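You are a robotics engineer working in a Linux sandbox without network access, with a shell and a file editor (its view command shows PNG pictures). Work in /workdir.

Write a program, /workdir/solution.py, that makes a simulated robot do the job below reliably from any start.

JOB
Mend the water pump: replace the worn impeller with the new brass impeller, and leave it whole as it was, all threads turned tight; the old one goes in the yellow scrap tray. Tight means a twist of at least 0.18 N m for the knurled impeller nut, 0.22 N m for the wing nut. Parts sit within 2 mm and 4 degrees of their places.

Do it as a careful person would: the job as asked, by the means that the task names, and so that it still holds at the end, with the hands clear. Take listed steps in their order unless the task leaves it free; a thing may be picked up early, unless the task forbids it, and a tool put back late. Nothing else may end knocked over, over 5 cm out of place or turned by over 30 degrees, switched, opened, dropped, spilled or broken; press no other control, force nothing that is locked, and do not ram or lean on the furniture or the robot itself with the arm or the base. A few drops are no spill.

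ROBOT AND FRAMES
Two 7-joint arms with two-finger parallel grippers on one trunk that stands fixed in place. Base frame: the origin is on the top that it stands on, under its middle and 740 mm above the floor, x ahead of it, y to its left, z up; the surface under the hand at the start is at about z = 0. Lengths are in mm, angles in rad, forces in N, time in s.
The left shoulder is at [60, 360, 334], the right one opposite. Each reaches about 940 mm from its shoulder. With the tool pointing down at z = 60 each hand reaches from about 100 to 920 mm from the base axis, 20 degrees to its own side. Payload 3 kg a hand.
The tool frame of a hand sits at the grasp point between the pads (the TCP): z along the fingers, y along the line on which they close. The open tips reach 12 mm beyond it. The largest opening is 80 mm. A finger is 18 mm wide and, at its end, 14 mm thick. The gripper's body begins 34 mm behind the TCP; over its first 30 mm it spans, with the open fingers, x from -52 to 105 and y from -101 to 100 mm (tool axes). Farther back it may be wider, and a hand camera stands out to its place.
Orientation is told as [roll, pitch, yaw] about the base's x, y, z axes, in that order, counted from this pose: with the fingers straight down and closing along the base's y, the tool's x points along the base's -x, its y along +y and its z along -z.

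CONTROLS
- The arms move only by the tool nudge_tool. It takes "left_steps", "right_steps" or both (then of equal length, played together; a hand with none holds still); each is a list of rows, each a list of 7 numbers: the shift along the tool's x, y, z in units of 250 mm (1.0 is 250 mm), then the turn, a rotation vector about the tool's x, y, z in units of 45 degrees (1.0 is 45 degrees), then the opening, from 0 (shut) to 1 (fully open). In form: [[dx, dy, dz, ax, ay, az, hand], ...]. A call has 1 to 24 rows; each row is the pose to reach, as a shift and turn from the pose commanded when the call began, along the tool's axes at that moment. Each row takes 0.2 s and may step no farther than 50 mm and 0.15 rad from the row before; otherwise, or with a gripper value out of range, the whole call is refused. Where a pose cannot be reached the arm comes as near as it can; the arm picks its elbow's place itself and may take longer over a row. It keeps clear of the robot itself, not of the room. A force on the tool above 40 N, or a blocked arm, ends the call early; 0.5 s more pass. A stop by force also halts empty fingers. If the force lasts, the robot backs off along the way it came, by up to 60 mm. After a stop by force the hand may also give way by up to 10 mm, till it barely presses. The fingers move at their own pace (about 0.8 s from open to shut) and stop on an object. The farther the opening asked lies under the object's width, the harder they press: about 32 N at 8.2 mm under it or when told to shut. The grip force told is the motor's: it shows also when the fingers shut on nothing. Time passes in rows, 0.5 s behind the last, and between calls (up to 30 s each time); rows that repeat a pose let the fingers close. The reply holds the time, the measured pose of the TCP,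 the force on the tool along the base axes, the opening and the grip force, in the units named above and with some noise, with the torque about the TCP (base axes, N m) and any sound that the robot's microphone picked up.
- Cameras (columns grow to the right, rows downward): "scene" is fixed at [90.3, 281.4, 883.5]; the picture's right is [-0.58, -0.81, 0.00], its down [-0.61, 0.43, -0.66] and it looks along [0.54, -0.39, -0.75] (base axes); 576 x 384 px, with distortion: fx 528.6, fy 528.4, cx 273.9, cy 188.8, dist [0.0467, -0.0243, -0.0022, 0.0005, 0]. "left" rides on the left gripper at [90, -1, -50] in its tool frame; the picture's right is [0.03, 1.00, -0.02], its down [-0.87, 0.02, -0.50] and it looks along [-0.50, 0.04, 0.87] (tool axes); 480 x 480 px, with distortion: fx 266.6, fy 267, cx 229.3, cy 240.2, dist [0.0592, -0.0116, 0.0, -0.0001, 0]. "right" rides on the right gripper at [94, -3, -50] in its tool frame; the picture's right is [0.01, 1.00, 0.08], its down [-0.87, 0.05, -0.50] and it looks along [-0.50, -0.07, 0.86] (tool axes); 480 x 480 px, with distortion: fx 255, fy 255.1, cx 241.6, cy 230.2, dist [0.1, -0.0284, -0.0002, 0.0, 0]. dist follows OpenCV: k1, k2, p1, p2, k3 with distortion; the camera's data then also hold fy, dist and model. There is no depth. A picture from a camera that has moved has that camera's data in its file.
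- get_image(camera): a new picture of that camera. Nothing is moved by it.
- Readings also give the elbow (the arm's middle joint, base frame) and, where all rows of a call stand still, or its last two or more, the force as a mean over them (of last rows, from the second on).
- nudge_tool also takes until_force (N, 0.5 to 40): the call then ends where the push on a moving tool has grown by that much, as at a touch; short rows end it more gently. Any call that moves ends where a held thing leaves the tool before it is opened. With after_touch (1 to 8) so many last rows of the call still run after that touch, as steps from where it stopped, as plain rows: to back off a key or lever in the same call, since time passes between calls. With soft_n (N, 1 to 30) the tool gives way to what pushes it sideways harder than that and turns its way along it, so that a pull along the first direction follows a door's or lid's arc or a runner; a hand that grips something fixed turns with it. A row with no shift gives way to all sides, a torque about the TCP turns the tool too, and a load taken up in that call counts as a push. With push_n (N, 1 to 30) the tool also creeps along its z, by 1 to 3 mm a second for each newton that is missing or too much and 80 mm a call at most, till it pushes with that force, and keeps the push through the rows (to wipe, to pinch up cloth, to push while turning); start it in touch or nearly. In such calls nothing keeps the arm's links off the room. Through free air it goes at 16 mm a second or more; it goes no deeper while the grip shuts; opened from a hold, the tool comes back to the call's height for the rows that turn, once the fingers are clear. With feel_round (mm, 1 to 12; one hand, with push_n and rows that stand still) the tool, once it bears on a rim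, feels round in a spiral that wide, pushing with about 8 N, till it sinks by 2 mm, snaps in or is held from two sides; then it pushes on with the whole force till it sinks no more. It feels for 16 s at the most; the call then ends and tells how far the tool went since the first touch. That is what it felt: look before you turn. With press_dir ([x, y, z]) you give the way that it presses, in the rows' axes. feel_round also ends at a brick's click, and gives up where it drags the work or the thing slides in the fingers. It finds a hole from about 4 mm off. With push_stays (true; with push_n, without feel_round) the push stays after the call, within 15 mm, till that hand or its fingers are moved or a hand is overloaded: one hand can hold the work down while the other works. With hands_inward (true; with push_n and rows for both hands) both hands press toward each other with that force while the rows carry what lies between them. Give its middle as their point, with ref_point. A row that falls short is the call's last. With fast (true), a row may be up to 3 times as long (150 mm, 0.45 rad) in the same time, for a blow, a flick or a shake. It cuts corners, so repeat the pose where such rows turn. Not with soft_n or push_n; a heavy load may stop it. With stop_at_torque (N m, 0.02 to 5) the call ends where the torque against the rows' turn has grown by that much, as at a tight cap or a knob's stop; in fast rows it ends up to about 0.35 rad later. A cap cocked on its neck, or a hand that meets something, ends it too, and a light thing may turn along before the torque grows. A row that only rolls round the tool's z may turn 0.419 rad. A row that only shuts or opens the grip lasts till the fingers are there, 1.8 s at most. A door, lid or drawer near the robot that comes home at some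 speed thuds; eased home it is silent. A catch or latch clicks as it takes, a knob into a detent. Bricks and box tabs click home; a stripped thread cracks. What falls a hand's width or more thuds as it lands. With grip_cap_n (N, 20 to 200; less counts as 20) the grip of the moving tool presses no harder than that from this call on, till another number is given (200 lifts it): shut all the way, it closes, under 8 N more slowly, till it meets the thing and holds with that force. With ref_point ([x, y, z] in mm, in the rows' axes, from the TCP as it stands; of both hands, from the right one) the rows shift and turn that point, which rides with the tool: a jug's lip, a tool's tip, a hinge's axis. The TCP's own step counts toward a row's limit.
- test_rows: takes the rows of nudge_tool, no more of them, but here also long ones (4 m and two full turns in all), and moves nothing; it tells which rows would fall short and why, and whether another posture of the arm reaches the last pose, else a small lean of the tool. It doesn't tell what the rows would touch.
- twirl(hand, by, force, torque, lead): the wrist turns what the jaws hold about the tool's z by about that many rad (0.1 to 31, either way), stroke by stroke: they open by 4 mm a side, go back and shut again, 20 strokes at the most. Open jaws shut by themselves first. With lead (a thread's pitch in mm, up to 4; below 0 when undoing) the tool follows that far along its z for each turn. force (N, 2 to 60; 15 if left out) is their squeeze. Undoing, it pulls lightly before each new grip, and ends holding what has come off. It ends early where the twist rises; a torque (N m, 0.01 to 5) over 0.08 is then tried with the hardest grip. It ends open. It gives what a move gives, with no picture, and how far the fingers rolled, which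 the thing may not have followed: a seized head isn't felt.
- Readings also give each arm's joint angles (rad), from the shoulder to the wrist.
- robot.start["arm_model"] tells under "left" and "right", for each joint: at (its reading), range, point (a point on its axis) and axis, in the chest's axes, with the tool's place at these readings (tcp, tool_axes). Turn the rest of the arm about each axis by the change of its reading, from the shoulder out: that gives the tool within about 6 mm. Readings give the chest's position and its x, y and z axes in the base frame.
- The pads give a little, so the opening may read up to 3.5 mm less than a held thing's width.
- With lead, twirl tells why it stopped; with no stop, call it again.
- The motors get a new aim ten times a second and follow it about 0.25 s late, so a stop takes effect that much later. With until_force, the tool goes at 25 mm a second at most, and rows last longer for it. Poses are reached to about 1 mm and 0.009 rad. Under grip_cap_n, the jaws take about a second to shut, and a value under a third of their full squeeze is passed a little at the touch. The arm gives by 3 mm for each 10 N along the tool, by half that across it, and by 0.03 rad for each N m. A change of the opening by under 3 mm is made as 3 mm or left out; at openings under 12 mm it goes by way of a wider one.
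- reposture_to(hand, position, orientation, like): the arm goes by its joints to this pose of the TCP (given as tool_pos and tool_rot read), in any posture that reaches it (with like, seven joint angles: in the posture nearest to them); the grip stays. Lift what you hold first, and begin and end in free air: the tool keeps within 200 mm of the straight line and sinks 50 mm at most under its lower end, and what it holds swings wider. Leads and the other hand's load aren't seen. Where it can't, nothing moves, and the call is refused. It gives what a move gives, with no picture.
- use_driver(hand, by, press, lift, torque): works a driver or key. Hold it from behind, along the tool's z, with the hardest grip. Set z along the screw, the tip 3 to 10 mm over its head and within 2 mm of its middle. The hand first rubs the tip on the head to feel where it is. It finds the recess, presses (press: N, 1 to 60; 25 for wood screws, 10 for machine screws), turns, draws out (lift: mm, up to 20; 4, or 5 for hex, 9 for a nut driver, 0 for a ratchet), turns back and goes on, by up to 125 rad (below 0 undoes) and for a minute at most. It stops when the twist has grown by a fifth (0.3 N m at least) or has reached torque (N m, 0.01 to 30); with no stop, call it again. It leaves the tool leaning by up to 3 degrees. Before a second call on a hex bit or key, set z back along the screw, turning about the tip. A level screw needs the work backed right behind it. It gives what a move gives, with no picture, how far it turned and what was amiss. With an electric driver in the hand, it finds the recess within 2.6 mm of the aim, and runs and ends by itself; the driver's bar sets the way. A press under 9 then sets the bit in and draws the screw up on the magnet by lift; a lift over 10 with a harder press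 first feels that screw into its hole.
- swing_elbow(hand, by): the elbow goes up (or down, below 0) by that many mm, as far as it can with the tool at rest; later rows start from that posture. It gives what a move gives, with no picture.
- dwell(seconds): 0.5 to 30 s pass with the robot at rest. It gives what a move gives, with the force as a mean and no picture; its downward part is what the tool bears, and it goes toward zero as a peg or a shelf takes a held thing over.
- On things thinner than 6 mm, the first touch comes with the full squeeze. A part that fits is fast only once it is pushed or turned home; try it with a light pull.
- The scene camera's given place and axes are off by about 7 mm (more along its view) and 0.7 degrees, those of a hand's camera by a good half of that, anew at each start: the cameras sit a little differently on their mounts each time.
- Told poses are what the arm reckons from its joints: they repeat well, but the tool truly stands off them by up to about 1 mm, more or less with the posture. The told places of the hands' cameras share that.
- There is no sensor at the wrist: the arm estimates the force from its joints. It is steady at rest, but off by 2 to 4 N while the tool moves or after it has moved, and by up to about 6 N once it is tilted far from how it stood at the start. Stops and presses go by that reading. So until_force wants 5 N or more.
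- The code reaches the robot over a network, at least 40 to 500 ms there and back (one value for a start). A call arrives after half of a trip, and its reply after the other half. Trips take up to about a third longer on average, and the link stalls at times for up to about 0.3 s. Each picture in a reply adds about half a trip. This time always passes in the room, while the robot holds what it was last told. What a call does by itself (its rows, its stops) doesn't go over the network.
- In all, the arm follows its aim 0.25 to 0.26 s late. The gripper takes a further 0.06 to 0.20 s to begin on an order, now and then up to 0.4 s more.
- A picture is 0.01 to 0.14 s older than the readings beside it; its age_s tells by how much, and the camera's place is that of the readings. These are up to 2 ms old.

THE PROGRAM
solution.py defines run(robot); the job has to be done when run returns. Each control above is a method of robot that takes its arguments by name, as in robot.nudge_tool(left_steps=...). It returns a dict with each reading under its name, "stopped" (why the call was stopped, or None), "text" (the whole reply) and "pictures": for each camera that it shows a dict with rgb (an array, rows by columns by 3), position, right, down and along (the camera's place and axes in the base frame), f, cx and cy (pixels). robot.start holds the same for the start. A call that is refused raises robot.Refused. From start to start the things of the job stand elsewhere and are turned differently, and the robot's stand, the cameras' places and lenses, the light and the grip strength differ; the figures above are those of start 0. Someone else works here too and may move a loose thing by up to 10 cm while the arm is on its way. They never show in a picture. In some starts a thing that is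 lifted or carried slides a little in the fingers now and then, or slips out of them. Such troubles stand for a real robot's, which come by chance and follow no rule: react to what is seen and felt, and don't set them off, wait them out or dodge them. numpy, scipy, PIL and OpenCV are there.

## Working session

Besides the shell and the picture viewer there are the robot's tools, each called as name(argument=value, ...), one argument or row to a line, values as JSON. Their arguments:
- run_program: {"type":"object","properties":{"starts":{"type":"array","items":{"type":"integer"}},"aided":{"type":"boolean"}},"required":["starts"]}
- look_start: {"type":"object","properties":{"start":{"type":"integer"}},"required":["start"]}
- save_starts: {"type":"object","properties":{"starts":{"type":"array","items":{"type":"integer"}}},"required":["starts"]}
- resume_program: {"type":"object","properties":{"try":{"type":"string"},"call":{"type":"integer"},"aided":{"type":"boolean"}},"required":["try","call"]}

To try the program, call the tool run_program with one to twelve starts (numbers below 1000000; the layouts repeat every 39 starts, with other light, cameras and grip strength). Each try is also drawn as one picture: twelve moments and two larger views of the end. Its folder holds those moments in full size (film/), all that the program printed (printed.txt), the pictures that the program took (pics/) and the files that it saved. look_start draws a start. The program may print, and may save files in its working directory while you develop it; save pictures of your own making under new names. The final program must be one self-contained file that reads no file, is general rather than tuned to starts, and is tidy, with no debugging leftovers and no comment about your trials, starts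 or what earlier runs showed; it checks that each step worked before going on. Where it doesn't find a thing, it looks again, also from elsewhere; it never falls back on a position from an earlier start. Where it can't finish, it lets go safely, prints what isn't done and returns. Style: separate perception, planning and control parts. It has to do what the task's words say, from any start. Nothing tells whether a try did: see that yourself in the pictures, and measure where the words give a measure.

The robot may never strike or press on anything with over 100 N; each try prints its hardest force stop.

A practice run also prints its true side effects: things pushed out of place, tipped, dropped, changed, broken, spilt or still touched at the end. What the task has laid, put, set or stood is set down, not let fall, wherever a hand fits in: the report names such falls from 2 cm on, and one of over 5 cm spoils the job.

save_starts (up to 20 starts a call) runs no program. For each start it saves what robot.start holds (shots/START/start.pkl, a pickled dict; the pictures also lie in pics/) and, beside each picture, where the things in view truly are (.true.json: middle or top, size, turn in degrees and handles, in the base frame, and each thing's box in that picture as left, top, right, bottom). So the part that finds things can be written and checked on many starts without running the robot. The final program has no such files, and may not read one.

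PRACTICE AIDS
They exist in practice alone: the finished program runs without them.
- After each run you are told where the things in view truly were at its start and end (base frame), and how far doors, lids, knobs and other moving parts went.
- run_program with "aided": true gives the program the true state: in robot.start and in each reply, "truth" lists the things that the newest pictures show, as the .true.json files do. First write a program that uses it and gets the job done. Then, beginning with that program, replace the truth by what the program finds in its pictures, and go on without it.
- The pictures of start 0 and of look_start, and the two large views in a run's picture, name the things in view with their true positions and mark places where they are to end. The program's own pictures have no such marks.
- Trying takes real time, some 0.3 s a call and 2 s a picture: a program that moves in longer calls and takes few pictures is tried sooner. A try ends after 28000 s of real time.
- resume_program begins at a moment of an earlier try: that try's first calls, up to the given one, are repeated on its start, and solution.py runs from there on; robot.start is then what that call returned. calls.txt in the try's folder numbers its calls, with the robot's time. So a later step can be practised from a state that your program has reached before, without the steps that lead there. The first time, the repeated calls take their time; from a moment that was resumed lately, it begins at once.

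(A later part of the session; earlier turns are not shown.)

```bash
cd /workdir; cat src/g_job.py; cat dev/debug.py
```

```text
# --------------------------------------------------------------------------------------
# Control: turning the nuts
# --------------------------------------------------------------------------------------

UNDO, DO_UP = 1, -1


class WingNutDriver:
    """Turns a wing nut with the half open fingers as a fork, half a turn at each stroke."""
    PLAY = 0.73
    STROKE = PI + 0.4
    TIGHT = 0.42

    def __init__(self, arm, nut, level):
        self.arm, self.nut, self.level = arm, nut, level
        self.fork, self.free = 20 * nut.scale, 20 * nut.scale + 12
        self.middle = arm.reach.middle_yaw(nut.seat)
        seated = upright_pose(nut.seat + (nut.kind.height * nut.scale + 4.5) * UP, self.middle)
        self.seated = changed(arm.reach.leaned(changed(seated, rise=20)), rise=-20)

    def engage(self, rise, yaw):
        self.arm.opening = self.fork
        self.arm.travel(changed(self.seated, rise + 18, yaw=yaw), self.level)
        self.arm.settle(changed(self.seated, rise, yaw=yaw))

    def spin(self, way, turns):
        """Turn the nut; True if it was stopped by a rising twist, with the fork still on it."""
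        arm, nut = self.arm, self.nut
        first, last = self.middle - way * self.STROKE / 2, self.middle + way * self.STROKE / 2
        rise, highest = nut.rise, max(nut.rise, (nut.kind.thread + 0.5) * nut.scale)
        self.engage(rise, first + way * ((way * (nut.yaw - first) + 0.35) % PI - 0.35))
        for left in reversed(range(math.ceil(2 * turns) + 1)):
            if way == UNDO and not left:
                last = arm.reach.bearing(nut.seat) + self.PLAY
            share = max(0, abs(last - arm.aim[5]) - 0.4) / (2 * PI)
            rise = np.clip(rise + way * share * nut.kind.pitch * nut.scale, 0, highest)
            swing, limit = (0.4, 1.6) if way == UNDO else (0.4 if rise > 0.3 else 0.06, 0.5)
            if not arm.go(changed(self.seated, rise, yaw=last), swing=swing, stop_at_torque=limit):
                return True
            eased, over = last - way * 0.14, rise + 12 + 35 * np.linalg.norm(self.seated[3:5])
            way_back = [changed(self.seated, height, yaw=yaw)
                        for height, yaw in ((rise, eased), (over, eased), (over, first), (rise, first))]
            anew = arm.elbow_astray
            if not arm.go(*way_back[:2 if anew or not left else 4], until_force=14):
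                break
            if anew and left:
                self.engage(rise, first)
        return False

    def tighten(self):
        """Wind the nut home in small steps; return the twist that it took."""
        arm = self.arm
        slack = arm.reading("moment")[2]
        for _ in range(9):
            pose = changed(self.seated, z=min(arm.aim[2], self.seated[2] + 1), yaw=arm.aim[5] - 0.05)
            arm.go(pose)
            if arm.reading("moment")[2] - min(slack, 0.2) > self.TIGHT + 0.2:
                break
        return arm.unload_twist(self.free)


class KnurledNutDriver:
    """Turns the knurled nut by gripping it, stroke by stroke."""
    STROKE = 4.5
    TIGHT = 0.24

    def __init__(self, arm, nut, level):
        self.arm, self.nut, self.level = arm, nut, level
        self.free = nut.kind.width * nut.scale + 10
        self.middle = arm.reach.middle_yaw(nut.seat)
        self.seated = upright_pose(nut.seat + (nut.kind.tips * nut.scale + TIP_LENGTH) * UP, self.middle)

    def engage(self, rise, yaw):
        self.arm.opening = self.free
        self.arm.travel(changed(self.seated, rise + 22, yaw=yaw), self.level)
        self.arm.settle(changed(self.seated, rise, yaw=yaw))

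    def spin(self, way, turns):
        """Turn the nut; True if it was stopped by a rising twist or has had all its turns."""
        arm, nut = self.arm, self.nut
        first, last = self.middle - way * self.STROKE / 2, self.middle + way * self.STROKE / 2
        rise, highest = nut.rise, max(nut.rise, nut.kind.thread * nut.scale)
        share = self.STROKE / (2 * PI)
        self.engage(rise, first)
        for left in reversed(range(math.ceil(turns / share))):
            rise = np.clip(rise + way * share * nut.kind.pitch * nut.scale, 0, highest)
            arm.grip(0)
            if arm.width < 0.8 * nut.kind.width * nut.scale:
                raise Setback("the fingers missed it")
            if not arm.go(changed(self.seated, rise, yaw=last), stop_at_torque=1.6 if way == UNDO else 0.5):
                break
            arm.grip(self.free)
            if left and arm.elbow_astray:
                self.engage(rise, first)
            elif left:
                arm.insist(changed(self.seated, rise, yaw=first))
        return True

    def tighten(self):
        """Twist the nut with a fresh grip till it has twice held firm; return the last twist."""
        arm, twists = self.arm, [0.0]
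        for more in (0.15, 0.2, 0.33, 0.1, 0.2, 0.15, 0.25):
            arm.grip(0)
            arm.go(changed(arm.aim, yaw=arm.aim[5] - more), swing=0.05)
            twist = arm.unload_twist(self.free)
            if min(twist, max(twists)) >= self.TIGHT:
                return twist
            twists.append(twist)
            if arm.aim[5] < self.middle - self.STROKE / 2:
                arm.insist(changed(arm.aim, yaw=arm.aim[5] + PI / 2))
        return 0.0


# --------------------------------------------------------------------------------------
# Control: the job
# --------------------------------------------------------------------------------------

SEEN, FOUND = 0.29, 0.4


class Repair:
    def __init__(self, robot):
        self.robot = robot
        self.arms = [Arm(robot, side) for side in ("left", "right")]
        self.arm = self.plan = self.held = self.hold = None
        self.level = 380.0
        self.survey_shifts = iter(np.array([(0, 0, 0), (60, 90, 0), (-70, 50, 0)]))

    def choose_arm(self, *places):
        """Take the arm that reaches the places best, and get the other out of its way."""
        arm, idle = sorted(self.arms, key=lambda arm: np.abs(apart(places, arm.reach.shoulder) - Reach.EASIEST).max())
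        if arm is not self.arm:
            idle.fold_away(places[0])
        self.arm = arm
        arm.opening = WIDEST

    def look(self, target, height, roll, slant=0.5, tilt=0.0):
        reach = self.arm.reach
        with suppress(Refusal):
            self.arm.travel(reach.viewpoint(target, height, reach.middle_yaw(target) + roll, slant, tilt),
                            self.level)
        return self.arm.look()

    def find_pump(self):
        views = [View(picture) for picture in self.robot.start["pictures"].values()]
        tried = []
        while len(tried) < 8:
            spot = next(spot for spot in pump_candidates(views, 30)
                        if all(apart(spot, other) > 50 for other in tried))
            tried.append(spot)
            self.choose_arm(spot)
            for roll in (-self.arm.reach.roll_middle, self.arm.reach.roll_middle):
                views.append(self.look(spot + PUMP_TOP * UP, 240, roll, 0.35))
                pump = sight_pump(views[-1], spot)
                if pump:
                    return pump
            views.append(View(self.robot.get_image(camera="scene")["pictures"]["scene"]))
        raise GiveUp("the pump was not found")

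    def circle(self, pump):
        """Look at the pump from all round; measure it and the hand's camera."""
        arm = self.arm
        way = np.sign(arm.reach.roll_middle)
        self.level = 330.0
        middle = max(np.linalg.norm(pump.position) - 150, 275) * heading(yaw_of(pump.position))
        middle += next(self.survey_shifts) @ yawed(pump.yaw).T
        wide = [self.look(middle, 380 + 35 * (k % 2), way * roll, 0.52 - 0.45 * (k % 2), 0.45 * (k % 2))
                for k, roll in enumerate(np.linspace(-2.2, 2.2, 6))]
        pump, mount = measure_pump(wide, pump, arm.mount)
        self.level = pump.at(0, 0, PUMP_TOP)[2] + 40
        close = [self.look(pump.at(0, 0, PUMP_TOP), 120 - 25 * (k % 2), way * roll, 0.55 + 0.15 * (k % 2))
                 for k, roll in enumerate(np.linspace(2.2, -2.2, 4))]
        pump, arm.mount = measure_pump(wide + close, pump, mount)
        return pump, wide, close

    def survey(self):
        """Measure the pump, map the bench and find the loose things."""
        pump = self.find_pump()
        self.choose_arm(pump.at(-STUD_OFFSET, 0, 0), pump.at(STUD_OFFSET, 0, 0))
        pump, wide, close = self.circle(pump)
        bench = Bench(wide + close, pump)
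        self.arm.reach.wall_side = heading(pump.yaw - PI / 2)

        def part(name, kind, x=0.0):
            seat = pump.at(x, 0, kind.seat)
            return Part(name, kind, pump.scale, seat, seat, yawed(pump.yaw))

        self.wing_nuts = [part("first wing nut", WING_NUT, -STUD_OFFSET),
                          part("second wing nut", WING_NUT, STUD_OFFSET)]
        self.cover, self.nut = part("cover", COVER), part("knurled nut", KNURLED_NUT)
        self.worn, new = part("worn impeller", IMPELLER), part("brass impeller", IMPELLER)
        tray = find_tray(wide, bench)
        if not tray:
            raise Setback("the scrap tray is not in sight")
        places = likely_places(wide, new, bench.round_about(pump.position, 500), 6)
        score, self.new = best_first(locate_standing(wide, new, place, tray) for place in places)[0]
        if score < FOUND:
            raise Setback("the brass impeller is not in sight")
        bench.add_top(tray.holds(bench.places) | (apart(bench.places, self.new.position) < 50))
        parts = [*self.wing_nuts, self.cover, self.nut, self.worn, self.new]
        self.plan = Planner(self.arm.reach, pump, bench, tray, parts)
        return True

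    def see_on_pump(self, part):
        """Look at the part's seat from two sides; True if it is there."""
        roll = math.copysign(1.3, self.arm.reach.roll(self.arm.aim))
        height = self.level + CAMERA_BEHIND - part.seat[2]
        views = [self.look(part.seat, height, roll * side, math.atan2(CAMERA_AHEAD, height)) for side in (1, -1)]
        return self.believe(part, *locate_on_seat(views, part))

    @staticmethod
    def believe(part, score, seen, enough=SEEN):
        if score > enough:
            part.position, part.axes, part.lost = seen.position, seen.axes, False
        return score > enough

    def reach_to(self, pose, hang=TIP_LENGTH):
        """Bring the hand to a pose, passing over everything unless it is nearly there."""
        arm = self.arm
        nearby = apart(arm.aim, pose) < 20 and abs(arm.aim[5] - pose[5]) < 0.15
        pose = arm.reach.leaned(pose)
        if nearby:
            arm.insist(arm.reach.leaned(changed(pose, z=max(pose[2], arm.aim[2]))), pose, stride=20, until_force=14)
        elif apart(pose, self.plan.pump.position) < 170:
            arm.travel(pose, self.level + max(0, hang - 25))
        else:
            arm.travel(pose, self.level + max(0, hang - 25), self.plan.bench.z + 75 + hang)

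    def see_on_bench(self, part, goal):
        """Look closely from where the hand would take the part; True if it stands there."""
        arm = self.arm
        beside = np.linalg.norm(arm.aim[:3] - part.position) < 80
        pose = arm.aim if beside else self.plan.grasp(part, goal)
        if pose is None:
            return self.believe(part, *self.inspect(part, part), FOUND)
        arm.opening = opening_for(part)
        self.reach_to(changed(pose, z=part.position[2] + part.kind.height + part.kind.radius / 2 + 42))
        arm.grip(WIDEST)
        centre = np.array([*part.position[:2], self.plan.bench.z])
        return self.believe(part, *locate_standing([arm.look()], part, centre, self.plan.tray))

    def inspect(self, part, guess):
        """Look at a guessed place from three sides; return the part's score and pose there."""
        plan, views = self.plan, []
        self.arm.opening = WIDEST
        for roll in (2.1, 0, -2.1):
            with suppress(Refusal):
                self.reach_to(plan.lookout(part, guess.middle, roll, self.level))
            views.append(self.arm.look())
        ground = guess.middle - UP * part.kind.height * part.scale / 2
        if ground[2] > plan.bench.z + 60:
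            standing = locate_on_seat(views, part)
        else:
            for view in views:
                view.hide(plan.pump.body())
            standing = locate_standing(views, part, np.array([*ground[:2], plan.bench.z]), plan.tray)
        lying = locate_lying(views, part, ground, (-4, 0, 4))
        score, seen = standing if standing[0] > lying[0] - 0.06 else lying
        return score * plan.has_room(part, seen), seen

    def scan(self, part, centre):
        """Look round a place from above; return the likeliest poses of the part there."""
        plan, self.arm.opening = self.plan, WIDEST
        height = self.level + CAMERA_BEHIND + 30 - centre[2]
        views = [self.look(centre, height, roll, 0.35) for roll in np.linspace(-2.2, 2.2, 4)]
        bench, top = plan.hiding_places(part, centre)
        count, heights = (10, (-6, 0, 6)) if part.kind.thread else (3, range(-18, 19, 6))
        guesses = [locate_lying(views, part, place, heights) for place in likely_places(views, part, top, count)]
        for view in views:
            view.hide(plan.pump.body())
        guesses += [locate_lying(views, part, place, (0,)) for place in likely_places(views, part, bench, count)]
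        return [guess for score, guess in best_first(guesses)[:5] if score > 0.25 and plan.has_room(part, guess)]

    def hunt(self, part):
        """Search the bench and the top of the pump, outward from where the part last was."""
        sightings, inspected = [], []
        for centre in self.plan.search_centres(part.position):
            for guess in self.scan(part, centre):
                if all(apart(guess.middle, place) > 15 for place in inspected):
                    inspected.append(guess.middle)
                    sightings.append(self.inspect(part, guess))
                    if self.believe(part, *sightings[-1], FOUND):
                        return
        for score, seen in best_first(sightings):
            if self.plan.in_the_open(part, seen) and self.believe(part, score, seen):
                return
        raise GiveUp(f"the {part.name} was not found")

    def find(self, part, goal_for):
        if part.lost or not (self.see_on_pump(part) if part.on_pump else self.see_on_bench(part, goal_for(part))):
            part.lost = True
            self.hunt(part)

    def driver(self, nut):
        return (WingNutDriver if nut.kind is WING_NUT else KnurledNutDriver)(self.arm, nut, self.level)

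    def unscrew(self, nut):
        driver = self.driver(nut)
        driver.spin(UNDO, max(0.0, nut.kind.thread - nut.rise / nut.scale) / nut.kind.pitch + 1)
        self.arm.grip(driver.free)

    def screw_down(self, nut):
        """Turn a nut down its thread; return the twist that it took at the end."""
        driver = self.driver(nut)
        home = driver.spin(DO_UP, max(nut.rise, 0) / (nut.kind.pitch * nut.scale) + 0.7)
        return driver.tighten() if home else 0.0

    def seize(self, part, narrowest, widest):
        """Shut the fingers on a part and lift it a little."""
        arm, grasp = self.arm, self.arm.aim
        arm.grip(0)
        if not narrowest < arm.width < widest:
            part.lost = not part.on_pump
            raise Setback(f"the fingers missed the {part.name}")
        self.held, self.hold = part, Hold.of(part, arm.pose)
        if not arm.go(changed(grasp, rise=8), stride=1.6, until_force=14):
            arm.go(grasp)
            self.held = self.hold = None
            raise Setback(f"the {part.name} does not come away")

    def take(self, part, grasp):
        arm = self.arm
        arm.opening = opening_for(part)
        self.reach_to(changed(grasp, rise=(part.kind.height - part.kind.tips) * part.scale + 8))
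        arm.settle(grasp)
        self.seize(part, *np.array([0.8, 1.2]) * part.kind.width * part.scale)
        self.hold.position[1] = 0
        if part.on_pump:
            arm.insist(changed(grasp, rise=20 if part.kind.thread else 48), stride=5, until_force=14)

    def bring_out(self, part):
        """Take a part that has toppled or lies awkwardly, and put it down in the open."""
        arm = self.arm
        grasp, arm.opening = self.plan.rough_grasp(part)
        self.reach_to(changed(grasp, rise=30))
        part.lost = True
        arm.lower(grasp)
        self.seize(part, 3, WIDEST)
        self.put_aside()

    def put_aside(self):
        pose = self.plan.righting(self.held, self.hold)
        self.reach_to(changed(pose, rise=15), self.held.kind.height)
        self.arm.lower(pose)
        self.release()

    def check_hold(self):
        """See how the part sits in the fingers now."""
        pose = self.arm.pose
        score, seen = locate_in_hand(self.arm.look(), self.hold.part_at(self.held, pose))
        if score > SEEN:
            self.hold = Hold.of(seen, pose)

    def carry(self, part, goal, clear):
        """Bring the held part to a height over its goal; return the hand's pose at the goal."""
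        cost, pose = self.plan.placing(part, self.hold, goal)
        if cost >= IMPOSSIBLE:
            self.put_aside()
            raise Setback(f"the {part.name} needs another grip")
        self.reach_to(changed(pose, rise=clear + 14), self.hold.position[2])
        self.check_hold()
        there = self.hold.part_at(part, pose)
        yaw = there.yaw if goal.yaws is ANY_YAW else min(goal.yaws, key=lambda yaw: abs(wrap(yaw - there.yaw)))
        pose = self.hold.hand_for(goal.position, yawed(yaw), pose[5])
        self.arm.settle(changed(pose, rise=clear))
        return pose

    def height_over(self, goal):
        self.check_hold()
        return self.hold.part_at(self.held, self.arm.pose).position[2] - goal.position[2]

    def release(self):
        part = self.held
        there = self.hold.part_at(part, self.arm.pose)
        part.position, part.axes, part.fallen = there.position, yawed(there.yaw), False
        self.arm.grip(self.arm.width + 12)
        self.held = self.hold = None
        self.arm.go(changed(self.arm.aim, rise=25), stride=7)

    def set_down(self, part, goal):
        pose = self.carry(part, goal, 5)
        if self.arm.lower(pose) > 4 and self.height_over(goal) > 4:
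            raise Setback("something lies under it")
        self.release()

    def put_on(self, part, goal):
        arm, kind = self.arm, part.kind
        depth = (kind.entry - kind.seat - kind.thread) * part.scale
        slack = min(0.45 * depth, 3.5)
        pose = self.carry(part, goal, depth + 3)
        if arm.lower(pose) > slack:
            arm.feel_in()
            if self.height_over(goal) > slack:
                raise Setback("it does not go on")
        self.release()

    def transfer(self, part, goal_for, put, arrived):
        """True if a part is seen at its goal; else take it and put it there."""
        if not self.held:
            self.find(part, goal_for)
            if arrived(part) and not part.fallen:
                return True
            if part.on_pump and part.kind.thread:
                self.unscrew(part)
                self.find(part, goal_for)
            grasp = self.plan.grasp(part, goal_for(part))
            if grasp is None:
                self.bring_out(part)
                return False
            self.take(part, grasp)
        put(part, goal_for(part))
        return False

    def recover(self):
        """Find out whether the hand still holds its part, and get it clear."""
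        arm, part = self.arm, self.held
        if part:
            arm.grip(0)
            if arm.width < 3:
                there = self.hold.part_at(part, arm.pose)
                part.position, part.axes = there.position, yawed(there.yaw)
                part.lost = part.fallen = True
                self.held = self.hold = None
        if not self.held:
            arm.grip(max(arm.opening, arm.width + 12))
        arm.go(arm.reach.leaned(changed(arm.aim, z=max(arm.aim[2], self.level))), stride=15)
        if self.held and self.held.lost:
            self.put_aside()

    def park(self, part):
        plan = self.plan
        return self.transfer(part, plan.parking, self.set_down,
                             lambda part: plan.rests(part) and not plan.tray.holds(part.position))

    def scrap(self, part):
        def put_in_tray(part, _goal):
            views = [self.look(plan.tray.position, self.level + 110, roll, 0.12) for roll in (-0.9, 0.9)]
            plan.tray = find_tray(views, plan.bench) or plan.tray
            self.set_down(part, plan.scrapping(part))

        plan = self.plan
        return self.transfer(part, plan.scrapping, put_in_tray,
                             lambda part: plan.rests(part) and plan.tray.holds(part.position))

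    def fit(self, part):
        if not self.transfer(part, self.plan.seating, self.put_on, self.plan.pump.bears):
            return False
        if not part.kind.thread:
            return True
        if part.rise < 1.2 and part.twist >= self.driver(part).TIGHT:
            print(f"{part.name}: tight at {part.twist:.2f} N m")
            return True
        part.twist = self.screw_down(part)
        return False

    def pursue(self, step, *parts, tries=20):
        """Repeat a step till it finds nothing left to do; after a setback, get clear first."""
        trouble = None
        for _ in range(tries):
            try:
                if trouble:
                    self.recover()
                trouble = None
                if step(*parts):
                    return
            except Setback as setback:
                trouble = setback
                print(f"{setback}; trying again")
        raise GiveUp(trouble or "it did not come right")

    def withdraw(self):
        """Put down whatever the hand still holds, and lift it clear."""
        if self.held:
            self.put_aside()
        self.arm.insist(self.arm.reach.leaned(changed(self.arm.aim, z=self.level + 60)), stride=15)
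        return True

    def steps(self):
        """The job in its order: what each step is called, its method, and its part."""
        steps = [("take off", self.park, part) for part in (*self.wing_nuts, self.cover, self.nut)]
        steps += [("scrap", self.scrap, self.worn)]
        steps += [("fit", self.fit, part) for part in (self.new, self.nut, self.cover, *self.wing_nuts)]
        return steps + [("check on", self.scrap, self.worn)]

    def run(self):
        steps = []
        try:
            self.pursue(self.survey, tries=3)
            steps = self.steps()
            while steps:
                self.pursue(*steps[0][1:])
                steps.pop(0)
            print("The pump is mended.")
        except GiveUp as reason:
            left = ", ".join(f"{verb} the {part.name}" for verb, _, part in steps)
            print(f"Giving up, as {reason}. Not done: {left or 'the whole job'}.")
        finally:
            with suppress(GiveUp):
                self.pursue(self.withdraw, tries=3)


def run(robot):
    Repair(robot).run()


# ---- development harness ----
import pickle as _pk, sys as _sys, time as _time, traceback as _tb
_log = open("log.pkl", "wb")
_state = {"n": 0, "job": None}
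def _put(**k):
    _pk.dump(k, _log); _log.flush()
def _stack():
    f = _sys._getframe(2); out = []
    while f:
        if f.f_globals is globals() and not f.f_code.co_name.startswith(("<", "_")): out.append(f.f_code.co_name)
        f = f.f_back
    return [n for n in out[::-1] if n not in ("run", "play", "go", "insist", "transfer", "command")]
class _Proxy:
    def __init__(s, r): s._r = r; s.start = r.start; s.Refused = r.Refused
    def __getattr__(s, name):
        def _call(**kw):
            rep = getattr(s._r, name)(**kw); _state["n"] += 1; j = _state["job"]
            slim = {k: v for k, v in rep.items() if k != "pictures"}
            pics = {c: {k: v for k, v in p.items() if k != "rgb"} for c, p in (rep.get("pictures") or {}).items()}
            for c, p in (rep.get("pictures") or {}).items(): pics[c]["png"] = cv2.imencode(".png", np.asarray(p["rgb"], np.uint8))[1]
            arm = j and j.arm
            _put(kind="call", n=_state["n"], name=name, kw=kw, rep=slim, pics=pics, stack=_stack(), cpu=_time.process_time(),
                 side=arm and arm.side, pose=arm and arm.pose, width=arm and arm.width, mount=arm and arm.mount,
                 held=j and j.held and j.held.name, hold=j and j.hold and (j.hold.position.copy(), j.hold.axes.copy()))
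            return rep
        return _call
def _wrap(name):
    f = globals()[name]
    def _g(*a, **k):
        r = f(*a, **k)
        def flat(x):
            if isinstance(x, Part): return dict(name=x.name, position=x.position, axes=x.axes, seat=x.seat, scale=x.scale)
            if isinstance(x, (Pump, Tray, Hold)): return dict(vars(x))
            if isinstance(x, (tuple, list)): return [flat(y) for y in x]
            return x if isinstance(x, (float, int, np.ndarray, np.floating, str, type(None))) else None
        _put(kind="see", n=_state["n"], name=name, result=flat(r), args=flat(a), stack=_stack())
        return r
    globals()[name] = _g
for _n in ("sight_pump", "measure_pump", "find_tray", "locate_on_seat", "locate_in_hand", "locate_standing", "locate_lying"):
    if _n in globals(): _wrap(_n)
_init = Repair.__init__
def _init2(s, r): _init(s, r); _state["job"] = s
Repair.__init__ = _init2
_print = print
def print(*a):
    _put(kind="print", n=_state["n"], text=" ".join(map(str, a))); _print(_state["n"], *a)
_run = run
def run(robot):
    _put(kind="start", rep={k: v for k, v in robot.start.items() if k != "pictures"})
    try: _run(_Proxy(robot))
    except Exception as e: print("CRASH", repr(e)[:200], [f"{f.name}:{f.lineno}" for f in _tb.extract_tb(e.__traceback__)[-4:]])
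    j = _state["job"]
    if j and j.plan: _put(kind="bench", top=np.packbits(j.plan.bench.top), shape=j.plan.bench.top.shape, wood=j.plan.bench.wood, standing=j.plan.bench.leaflet)
def print(*a):
    _put(kind="print", n=_state["n"], text=" ".join(map(str, a)))
    if "trying again" not in str(a) and "tight at" not in str(a): _print(_state["n"], *a)
```

run_program(
  starts=[32,16,19,12,20,22,23,24,26,27,28,31],
  aided=true,
)

```text
start 32: the program ran to its end; ended at 227 s after 124 calls; force stops 0; side effects: wp wing1 is still touched; picture: runs/039_start32/film.png
truly, at the start (base frame, mm): new brass impeller middle [13.0, -146.0, 5.0], turned -71.0 degrees; pump inlet cover middle [183.0, 42.0, 153.0], turned -97.0 degrees; wing nut middle [192.0, 109.0, 150.0], turned -78.0 degrees; wing nut middle [175.0, -25.0, 151.0], turned 14.0 degrees; pan top [242.0, -232.0, -4.0], turned -83.0 degrees; leaflet middle [448.0, 88.0, 132.0], turned -96.0 degrees; yellow scrap tray middle [242.0, -232.0, 7.0], turned -83.0 degrees
truly, at the end (base frame, mm): new brass impeller middle [13.0, -146.0, 5.0], turned -71.0 degrees; pump inlet cover middle [183.0, 42.0, 153.0], turned -97.0 degrees; wing nut middle [192.0, 109.0, 150.0], turned -78.0 degrees; wing nut middle [175.0, -26.0, 217.0], turned -106.0 degrees; yellow scrap tray middle [242.0, -232.0, 7.0], turned -83.0 degrees; leaflet middle [448.0, 88.0, 132.0], turned -96.0 degrees
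120 Giving up, as the hand cannot put the first wing nut down. Not done: take off the first wing nut, take off the second wing nut, take off the cover, take off the knurled nut, scrap the worn impeller, fit the brass impeller, fit the knurled nut, fit the cover, fit the first wing nut, fit the second wing nut, check on the worn impeller.

start 16: the program ran to its end; ended at 1139 s after 630 calls; force stops 0; side effects: none; picture: runs/039_start16/film.png
truly, at the start (base frame, mm): new brass impeller middle [449.0, -65.0, 14.0], turned 99.0 degrees; pump inlet cover middle [607.0, -156.0, 174.0], turned 176.0 degrees; knurled impeller nut middle [607.0, -156.0, 174.0], turned 150.0 degrees; wing nut middle [680.0, -161.0, 171.0], turned -78.0 degrees; wing nut middle [534.0, -151.0, 171.0], turned 31.0 degrees; pan top [400.0, -207.0, 3.0], turned 168.0 degrees; leaflet middle [549.0, -431.0, 142.0], turned 176.0 degrees
truly, at the end (base frame, mm): new brass impeller middle [607.0, -156.0, 148.0], turned 58.0 degrees; pump inlet cover middle [607.0, -156.0, 174.0], turned 176.0 degrees; knurled impeller nut middle [607.0, -156.0, 173.0], turned 92.0 degrees; wing nut middle [680.0, -161.0, 169.0], turned -113.0 degrees; wing nut middle [534.0, -151.0, 169.0], turned -96.0 degrees; worn impeller middle [401.0, -208.0, 17.0], turned 137.0 degrees; pan top [400.0, -207.0, 3.0], turned 168.0 degrees; yellow scrap tray middle [400.0, -207.0, 13.0], turned 168.0 degrees; leaflet middle [549.0, -431.0, 142.0], turned 176.0 degrees
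629 The pump is mended.

start 19: the program ran to its end; ended at 1494 s after 812 calls; force stops 0; side effects: none; picture: runs/039_start19/film.png
truly, at the start (base frame, mm): new brass impeller middle [507.0, -145.0, 7.0], turned -12.0 degrees; pump inlet cover middle [644.0, -238.0, 154.0], turned 176.0 degrees; knurled impeller nut middle [644.0, -238.0, 155.0], turned -131.0 degrees; wing nut middle [711.0, -243.0, 150.0], turned 176.0 degrees; wing nut middle [576.0, -233.0, 150.0], turned 176.0 degrees; pan top [326.0, -235.0, -2.0], turned 171.0 degrees
truly, at the end (base frame, mm): new brass impeller middle [644.0, -238.0, 131.0], turned 53.0 degrees; pump inlet cover middle [644.0, -237.0, 154.0], turned 176.0 degrees; knurled impeller nut middle [644.0, -238.0, 154.0], turned -163.0 degrees; wing nut middle [711.0, -243.0, 150.0], turned -28.0 degrees; wing nut middle [576.0, -233.0, 150.0], turned -24.0 degrees; worn impeller middle [342.0, -229.0, 11.0], turned 147.0 degrees; pan top [326.0, -235.0, -2.0], turned 171.0 degrees; yellow scrap tray middle [326.0, -235.0, 10.0], turned 171.0 degrees
811 The pump is mended.

start 12: the program ran to its end; ended at 1301 s after 703 calls; force stops 0; side effects: none; picture: runs/039_start12/film.png
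truly, at the start (base frame, mm): new brass impeller middle [420.0, -165.0, 7.0], turned 85.0 degrees; pump inlet cover middle [615.0, -292.0, 158.0], turned 172.0 degrees; knurled impeller nut middle [615.0, -292.0, 157.0], turned 172.0 degrees; wing nut middle [683.0, -302.0, 155.0], turned 25.0 degrees; wing nut middle [546.0, -283.0, 154.0], turned 172.0 degrees; pan top [320.0, -337.0, -2.0], turned -178.0 degrees; leaflet middle [569.0, -562.0, 132.0], turned 175.0 degrees; yellow scrap tray middle [320.0, -337.0, 9.0], turned -178.0 degrees
truly, at the end (base frame, mm): new brass impeller middle [615.0, -292.0, 134.0], turned 52.0 degrees; pump inlet cover middle [614.0, -293.0, 158.0], turned 172.0 degrees; knurled impeller nut middle [615.0, -292.0, 157.0], turned 98.0 degrees; wing nut middle [683.0, -302.0, 153.0], turned 122.0 degrees; wing nut middle [546.0, -283.0, 153.0], turned 137.0 degrees; worn impeller middle [338.0, -337.0, 11.0], turned 144.0 degrees; pan top [320.0, -337.0, -2.0], turned -178.0 degrees; yellow scrap tray middle [320.0, -337.0, 9.0], turned -178.0 degrees; leaflet middle [569.0, -562.0, 132.0], turned 175.0 degrees
702 The pump is mended.

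start 20: the program ran to its end; ended at 1250 s after 688 calls; force stops 0; side effects: none; picture: runs/039_start20/film.png
truly, at the start (base frame, mm): new brass impeller middle [463.0, -134.0, 10.0], turned 53.0 degrees; pump inlet cover middle [617.0, -260.0, 152.0], turned 179.0 degrees; knurled impeller nut middle [617.0, -260.0, 152.0], turned 179.0 degrees; wing nut middle [682.0, -261.0, 150.0], turned -108.0 degrees; wing nut middle [551.0, -258.0, 149.0], turned 179.0 degrees; pan top [324.0, -171.0, 1.0], turned 166.0 degrees; leaflet middle [527.0, -540.0, 131.0], turned 177.0 degrees
truly, at the end (base frame, mm): new brass impeller middle [617.0, -260.0, 130.0], turned 59.0 degrees; pump inlet cover middle [616.0, -259.0, 152.0], turned 179.0 degrees; knurled impeller nut middle [617.0, -260.0, 152.0], turned -2.0 degrees; wing nut middle [682.0, -261.0, 148.0], turned -119.0 degrees; wing nut middle [551.0, -258.0, 148.0], turned -112.0 degrees; worn impeller middle [324.0, -172.0, 14.0], turned -116.0 degrees; pan top [324.0, -171.0, 1.0], turned 166.0 degrees; yellow scrap tray middle [324.0, -171.0, 12.0], turned 166.0 degrees
687 The pump is mended.

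start 22: the program ran to its end; ended at 1541 s after 808 calls; force stops 0; side effects: none; picture: runs/039_start22/film.png
truly, at the start (base frame, mm): new brass impeller middle [569.0, -40.0, 6.0], turned 95.0 degrees; pump inlet cover middle [720.0, -116.0, 151.0], turned -178.0 degrees; knurled impeller nut middle [720.0, -116.0, 153.0], turned 97.0 degrees; wing nut middle [786.0, -114.0, 147.0], turned -178.0 degrees; wing nut middle [653.0, -119.0, 149.0], turned 113.0 degrees; pan top [456.0, -325.0, -3.0], turned 174.0 degrees; yellow scrap tray middle [456.0, -325.0, 7.0], turned 174.0 degrees
truly, at the end (base frame, mm): new brass impeller middle [720.0, -116.0, 128.0], turned 63.0 degrees; pump inlet cover middle [719.0, -116.0, 151.0], turned -178.0 degrees; knurled impeller nut middle [720.0, -116.0, 151.0], turned -75.0 degrees; wing nut middle [786.0, -114.0, 147.0], turned -14.0 degrees; wing nut middle [653.0, -119.0, 147.0], turned 5.0 degrees; worn impeller middle [457.0, -327.0, 10.0], turned 156.0 degrees; pan top [456.0, -325.0, -3.0], turned 174.0 degrees; yellow scrap tray middle [456.0, -325.0, 7.0], turned 174.0 degrees; leaflet middle [835.0, -368.0, 130.0], turned -179.0 degrees
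807 The pump is mended.

start 23: the program ran to its end; ended at 227 s after 327 calls; force stops 0; side effects: none; picture: runs/039_start23/film.png
truly, at the start (base frame, mm): new brass impeller middle [577.0, 289.0, 3.0], turned 83.0 degrees; pump inlet cover middle [768.0, 231.0, 152.0], turned -150.0 degrees; knurled impeller nut middle [768.0, 231.0, 151.0], turned -150.0 degrees; wing nut middle [827.0, 265.0, 149.0], turned -95.0 degrees; wing nut middle [709.0, 197.0, 149.0], turned -161.0 degrees; pan top [616.0, 116.0, -6.0], turned -65.0 degrees
truly, at the end (base frame, mm): new brass impeller middle [577.0, 289.0, 3.0], turned 83.0 degrees; pump inlet cover middle [768.0, 231.0, 152.0], turned -150.0 degrees; knurled impeller nut middle [768.0, 231.0, 151.0], turned -150.0 degrees; wing nut middle [827.0, 265.0, 149.0], turned -95.0 degrees; wing nut middle [709.0, 197.0, 149.0], turned -161.0 degrees; pan top [616.0, 116.0, -6.0], turned -65.0 degrees; yellow scrap tray middle [616.0, 116.0, 5.0], turned -65.0 degrees; leaflet middle [777.0, -50.0, 133.0], turned -147.0 degrees
140 Giving up, as the arm refused a move (it found no way there; nothing moved). Not done: take off the first wing nut, take off the second wing nut, take off the cover, take off the knurled nut, scrap the worn impeller, fit the brass impeller, fit the knurled nut, fit the cover, fit the first wing nut, fit the second wing nut, check on the worn impeller.

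start 24: the program ran to its end; ended at 1820 s after 893 calls; force stops 0; side effects: none; picture: runs/039_start24/film.png
truly, at the start (base frame, mm): new brass impeller middle [512.0, -145.0, 8.0], turned 16.0 degrees; pump inlet cover middle [649.0, -245.0, 163.0], turned 179.0 degrees; knurled impeller nut middle [649.0, -245.0, 163.0], turned -16.0 degrees; wing nut middle [721.0, -247.0, 159.0], turned 179.0 degrees; wing nut middle [578.0, -244.0, 159.0], turned 179.0 degrees; pan top [402.0, -308.0, -2.0], turned -170.0 degrees; leaflet middle [633.0, -514.0, 133.0], turned 178.0 degrees
truly, at the end (base frame, mm): new brass impeller middle [649.0, -245.0, 139.0], turned -1.0 degrees; pump inlet cover middle [650.0, -245.0, 163.0], turned 179.0 degrees; knurled impeller nut middle [649.0, -245.0, 163.0], turned -76.0 degrees; wing nut middle [721.0, -247.0, 159.0], turned -121.0 degrees; wing nut middle [578.0, -244.0, 159.0], turned -121.0 degrees; worn impeller middle [402.0, -309.0, 12.0], turned 174.0 degrees; pan top [402.0, -308.0, -2.0], turned -170.0 degrees; yellow scrap tray middle [402.0, -308.0, 10.0], turned -170.0 degrees; leaflet middle [633.0, -514.0, 133.0], turned 178.0 degrees
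892 The pump is mended.

start 26: the program ran to its end; ended at 841 s after 332 calls; force stops 0; side effects: none; picture: runs/039_start26/film.png
truly, at the start (base frame, mm): new brass impeller middle [489.0, 51.0, 10.0], turned -109.0 degrees; pump inlet cover middle [732.0, -46.0, 176.0], turned -173.0 degrees; knurled impeller nut middle [732.0, -46.0, 177.0], turned 171.0 degrees; wing nut middle [808.0, -37.0, 174.0], turned 47.0 degrees; wing nut middle [657.0, -55.0, 171.0], turned -173.0 degrees; pan top [426.0, -121.0, -1.0], turned -154.0 degrees; leaflet middle [734.0, -324.0, 136.0], turned -173.0 degrees
truly, at the end (base frame, mm): new brass impeller middle [489.0, 51.0, 10.0], turned -109.0 degrees; pump inlet cover middle [732.0, -46.0, 176.0], turned -173.0 degrees; knurled impeller nut middle [732.0, -46.0, 177.0], turned 171.0 degrees; wing nut middle [532.0, -47.0, 6.0], turned -30.0 degrees; wing nut middle [592.0, 74.0, 6.0], turned 8.0 degrees; pan top [426.0, -121.0, -1.0], turned -154.0 degrees; yellow scrap tray middle [426.0, -121.0, 11.0], turned -154.0 degrees
331 Giving up, as the cover was not found. Not done: take off the cover, take off the knurled nut, scrap the worn impeller, fit the brass impeller, fit the knurled nut, fit the cover, fit the first wing nut, fit the second wing nut, check on the worn impeller.

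start 27: the program ran to its end; ended at 239 s after 327 calls; force stops 0; side effects: none; picture: runs/039_start27/film.png
truly, at the start (base frame, mm): new brass impeller middle [565.0, 377.0, 4.0], turned 121.0 degrees; pump inlet cover middle [754.0, 374.0, 150.0], turned -144.0 degrees; knurled impeller nut middle [754.0, 374.0, 150.0], turned -144.0 degrees; wing nut middle [808.0, 414.0, 148.0], turned 175.0 degrees; wing nut middle [700.0, 334.0, 147.0], turned 9.0 degrees; pan top [506.0, 223.0, -6.0], turned -128.0 degrees
truly, at the end (base frame, mm): new brass impeller middle [565.0, 377.0, 4.0], turned 121.0 degrees; pump inlet cover middle [754.0, 374.0, 150.0], turned -144.0 degrees; knurled impeller nut middle [754.0, 374.0, 150.0], turned -144.0 degrees; wing nut middle [808.0, 414.0, 148.0], turned 175.0 degrees; wing nut middle [700.0, 334.0, 147.0], turned 9.0 degrees; pan top [506.0, 223.0, -6.0], turned -128.0 degrees; leaflet middle [870.0, 112.0, 132.0], turned -145.0 degrees; yellow scrap tray middle [506.0, 223.0, 5.0], turned -128.0 degrees
140 Giving up, as the arm refused a move (it found no way there; nothing moved). Not done: take off the first wing nut, take off the second wing nut, take off the cover, take off the knurled nut, scrap the worn impeller, fit the brass impeller, fit the knurled nut, fit the cover, fit the first wing nut, fit the second wing nut, check on the worn impeller.

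start 28: the program ran to its end; ended at 129 s after 327 calls; force stops 0; side effects: none; picture: runs/039_start28/film.png
truly, at the start (base frame, mm): new brass impeller middle [464.0, 222.0, 5.0], turned 110.0 degrees; pump inlet cover middle [746.0, 279.0, 157.0], turned -148.0 degrees; knurled impeller nut middle [746.0, 279.0, 157.0], turned -148.0 degrees; wing nut middle [806.0, 316.0, 154.0], turned 15.0 degrees; wing nut middle [687.0, 242.0, 154.0], turned 127.0 degrees; pan top [602.0, 150.0, -5.0], turned -177.0 degrees
truly, at the end (base frame, mm): new brass impeller middle [464.0, 222.0, 5.0], turned 110.0 degrees; pump inlet cover middle [746.0, 279.0, 157.0], turned -148.0 degrees; knurled impeller nut middle [746.0, 279.0, 157.0], turned -148.0 degrees; wing nut middle [806.0, 316.0, 154.0], turned 15.0 degrees; wing nut middle [687.0, 242.0, 154.0], turned 127.0 degrees; pan top [602.0, 150.0, -5.0], turned -177.0 degrees; yellow scrap tray middle [602.0, 150.0, 6.0], turned -177.0 degrees; leaflet middle [920.0, 67.0, 129.0], turned -150.0 degrees
140 Giving up, as the arm refused a move (it found no way there; nothing moved). Not done: take off the first wing nut, take off the second wing nut, take off the cover, take off the knurled nut, scrap the worn impeller, fit the brass impeller, fit the knurled nut, fit the cover, fit the first wing nut, fit the second wing nut, check on the worn impeller.

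start 31: the program ran to its end; ended at 229 s after 327 calls; force stops 0; side effects: none; picture: runs/039_start31/film.png
truly, at the start (base frame, mm): new brass impeller middle [509.0, 81.0, 11.0], turned 108.0 degrees; pump inlet cover middle [712.0, -7.0, 170.0], turned -168.0 degrees; knurled impeller nut middle [712.0, -7.0, 170.0], turned -37.0 degrees; wing nut middle [784.0, 8.0, 166.0], turned -168.0 degrees; wing nut middle [640.0, -22.0, 169.0], turned -106.0 degrees; pan top [449.0, -174.0, 0.0], turned 164.0 degrees; yellow scrap tray middle [449.0, -174.0, 11.0], turned 164.0 degrees; leaflet middle [822.0, -190.0, 120.0], turned -161.0 degrees
truly, at the end (base frame, mm): new brass impeller middle [509.0, 81.0, 11.0], turned 108.0 degrees; pump inlet cover middle [712.0, -7.0, 170.0], turned -168.0 degrees; knurled impeller nut middle [712.0, -7.0, 170.0], turned -37.0 degrees; wing nut middle [784.0, 8.0, 166.0], turned -168.0 degrees; wing nut middle [640.0, -22.0, 169.0], turned -106.0 degrees; pan top [449.0, -174.0, 0.0], turned 164.0 degrees; leaflet middle [822.0, -190.0, 120.0], turned -161.0 degrees; yellow scrap tray middle [449.0, -174.0, 11.0], turned 164.0 degrees
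140 Giving up, as the arm refused a move (it found no way there; nothing moved). Not done: take off the first wing nut, take off the second wing nut, take off the cover, take off the knurled nut, scrap the worn impeller, fit the brass impeller, fit the knurled nut, fit the cover, fit the first wing nut, fit the second wing nut, check on the worn impeller.
```

```bash
cd /workdir/dev; cat lg.py | head -50; for s in 23 27 28 31; do echo == $s; head -40 ../runs/039_start$s/calls.txt | cut -c1-220; done
```

```text
"""python3 dev/lg.py RUNDIR [from to] : compact call log"""
import sys,pickle,glob,numpy as np
from scipy.spatial.transform import Rotation
np.set_printoptions(suppress=True,precision=1,linewidth=250)
def records(d):
    if not d.startswith('/'): d=glob.glob('/workdir/runs/'+d)[0]
    out=[]
    with open(d+'/log.pkl','rb') as f:
        while 1:
            try: out.append(pickle.load(f))
            except Exception: return out
NAMES={'first wing nut':'wing nut','second wing nut':'wing nut','cover':'pump inlet cover','knurled nut':'knurled impeller nut','worn impeller':'worn impeller','brass impeller':'new brass impeller'}
def tr(truth,name,p):
    ts=[t for t in truth or [] if t['name']==NAMES.get(name,name)]
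    return min(ts,key=lambda t:np.linalg.norm(np.array(t['centre'])-p)) if ts else None
def foot(t): return np.r_[t['centre'][:2],t['foot_top_z'][0]]
def extra(rep): return [x[:150] for x in rep.get('text','').split('\n') if x and not x.startswith(('left_','right_','chest','time_s','stops so far')) and 'joints allow' not in x]
def lines(R):
    truth=None
    for r in R:
        if r['kind']=='call':
            rep=r['rep']; truth=rep.get('truth',truth); s=r['side']
            if r['name']=='get_image': yield r['n'],'pic',f"{r['n']} PIC {'/'.join(r['stack'])}"; continue
            if s is None: continue
            p=np.array(rep[s+'_tool_pos']); h=''
            if r['held']:
                t=tr(truth,r['held'],p)
                if t: h=f"HELD {(t['centre']-p)@Rotation.from_euler('xyz',rep[s+'_tool_rot']).as_matrix()@np.diag([-1,1,-1.])} tilt {t['tilt']}"
            elif 'spin' in r['stack'] or 'screw_tight' in r['stack']:
                ts=[t for t in truth or [] if 'nut' in t['name']]
                if ts: t=min(ts,key=lambda t:np.linalg.norm(np.array(t['centre'])-p)); h=f"nut {t['centre']} y{t['yaw']} t{t['tilt']}"
            yield r['n'],('stop' if extra(rep) else 'call'),f"{r['n']} t{rep['time_s']:.0f} {'/'.join(r['stack'][-3:])} {p} {' '.join('%.3f'%a for a in rep[s+'_tool_rot'])} F{np.array(rep[s+'_force']).round()} Mz{rep[s+'_moment'][2]} w{rep[s+'_width']} g{rep[s+'_finger_force']:.0f} {h} {' | '.join(x.replace('the force on the tool changed by as much as was asked','TOUCH').split('; the commanded')[0] for x in extra(rep))}"
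        elif r['kind']=='print': yield r['n'],'print',f"{r['n']} PRINT {r['text']}"
        elif r['kind']=='see':
            res=r['result']
            if r['name'].startswith('locate') and res and res[1]:
                sc,p=res; t=tr(truth,p['name'],p['position']); per=60 if 'impeller' in p['name'] else 180
                h={'cover':46.2,'worn impeller':26.1,'brass impeller':26.1}.get(p['name'],20)*p['scale']/2
                e=f"err {p['position']+p['axes'][:,2]*h-t['centre']} dyaw {(np.degrees(np.arctan2(p['axes'][1,0],p['axes'][0,0]))-t['yaw']+per/2)%per-per/2:.1f} tilt {np.degrees(np.arccos(min(1,p['axes'][2,2]))):.0f}/{t['tilt']}" if t else ''
                yield r['n'],'see',f"{r['n']} SEE {r['stack'][-1]} {r['name'][7:]} {p['name']} {sc:.2f} {p['position']} rise {(p['position']-p['seat'])[2]:.1f} {e}"
            else: yield r['n'],'see',f"{r['n']} SEE {r['name']} {res}"
if __name__=='__main__':
    a=sys.argv; R=records(a[1])
    if len(a)>3:
        for n,k,l in lines(R):
            if int(a[2])<=n<=int(a[3]): print(l)
    else:
        for n,k,l in lines(R):
            if k in (a[2].split(',') if len(a)>2 else ('see','print','stop')): print(l)
== 23
1 2.5 s reposture_to
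2 5.4 s reposture_to
3 6.6 s nudge_tool
4 6.9 s get_image
5 10.7 s reposture_to
6 11.1 s get_image
7 13.9 s reposture_to
8 14.3 s get_image
9 17.2 s reposture_to
10 17.5 s get_image
11 19.8 s reposture_to
12 20.2 s get_image
13 23.3 s reposture_to
14 23.6 s get_image
15 26.2 s reposture_to
16 26.5 s get_image
17 29.6 s reposture_to
18 30.0 s get_image
19 33.3 s reposture_to
20 33.6 s get_image
21 36.8 s reposture_to
22 37.1 s get_image
23 40.5 s reposture_to
24 40.9 s get_image
25 48.8 s get_image
26 50.5 s get_image
27 53.0 s nudge_tool
28 54.8 s nudge_tool
29 55.9 s nudge_tool
30 57.4 s get_image
31 58.6 s nudge_tool
32 60.1 s get_image
33 62.5 s nudge_tool
34 63.5 s nudge_tool
35 64.5 s nudge_tool
36 66.0 s get_image
37 67.3 s nudge_tool
38 68.7 s get_image
39 71.1 s nudge_tool
40 72.2 s nudge_tool
== 27
1 2.9 s reposture_to
2 6.3 s reposture_to
3 8.2 s nudge_tool
4 8.7 s get_image
5 12.6 s reposture_to
6 13.0 s get_image
7 15.9 s reposture_to
8 16.3 s get_image
9 19.0 s reposture_to
10 19.4 s get_image
11 21.8 s reposture_to
12 22.2 s get_image
13 25.3 s reposture_to
14 25.7 s get_image
15 28.2 s reposture_to
16 28.6 s get_image
17 31.7 s reposture_to
18 32.1 s get_image
19 35.3 s reposture_to
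20 35.7 s get_image
21 39.0 s reposture_to
22 39.3 s get_image
23 42.6 s reposture_to
24 42.9 s get_image
25 51.4 s get_image
26 53.3 s get_image
27 55.8 s nudge_tool
28 58.8 s nudge_tool
29 60.1 s nudge_tool
30 61.6 s get_image
31 63.6 s nudge_tool
32 65.2 s get_image
33 67.7 s nudge_tool
34 68.8 s nudge_tool
35 69.9 s nudge_tool
36 71.4 s get_image
37 72.7 s nudge_tool
38 74.2 s get_image
39 76.7 s nudge_tool
40 77.8 s nudge_tool
== 28
1 2.5 s reposture_to
2 5.2 s reposture_to
3 6.0 s nudge_tool
4 6.1 s get_image
5 9.5 s reposture_to
6 9.6 s get_image
7 12.1 s reposture_to
8 12.2 s get_image
9 14.5 s reposture_to
10 14.5 s get_image
11 16.5 s reposture_to
12 16.6 s get_image
13 19.2 s reposture_to
14 19.3 s get_image
15 21.4 s reposture_to
16 21.4 s get_image
17 24.1 s reposture_to
18 24.1 s get_image
19 27.0 s reposture_to
20 27.0 s get_image
21 29.8 s reposture_to
22 29.9 s get_image
23 32.7 s reposture_to
24 32.8 s get_image
25 39.9 s get_image
26 40.3 s get_image
27 41.5 s nudge_tool
28 43.3 s nudge_tool
29 44.0 s nudge_tool
30 44.4 s get_image
31 45.2 s nudge_tool
32 45.6 s get_image
33 46.8 s nudge_tool
34 47.5 s nudge_tool
35 48.3 s nudge_tool
36 48.6 s get_image
37 49.5 s nudge_tool
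38 49.8 s get_image
39 51.0 s nudge_tool
40 51.8 s nudge_tool
== 31
1 2.4 s reposture_to
2 5.7 s reposture_to
3 6.9 s nudge_tool
4 7.2 s get_image
5 11.1 s reposture_to
6 11.4 s get_image
7 14.3 s reposture_to
8 14.7 s get_image
9 17.7 s reposture_to
10 18.1 s get_image
11 20.5 s reposture_to
12 20.8 s get_image
13 23.8 s reposture_to
14 24.2 s get_image
15 26.8 s reposture_to
16 27.2 s get_image
17 30.5 s reposture_to
18 30.9 s get_image
19 34.1 s reposture_to
20 34.5 s get_image
21 37.7 s reposture_to
22 38.1 s get_image
23 41.4 s reposture_to
24 41.7 s get_image
25 49.8 s get_image
26 51.4 s get_image
27 53.9 s nudge_tool
28 55.5 s nudge_tool
29 56.6 s nudge_tool
30 58.0 s get_image
31 59.3 s nudge_tool
32 60.7 s get_image
33 63.2 s nudge_tool
34 64.2 s nudge_tool
35 65.3 s nudge_tool
36 66.8 s get_image
37 68.0 s nudge_tool
38 69.5 s get_image
39 72.0 s nudge_tool
40 73.0 s nudge_tool
```

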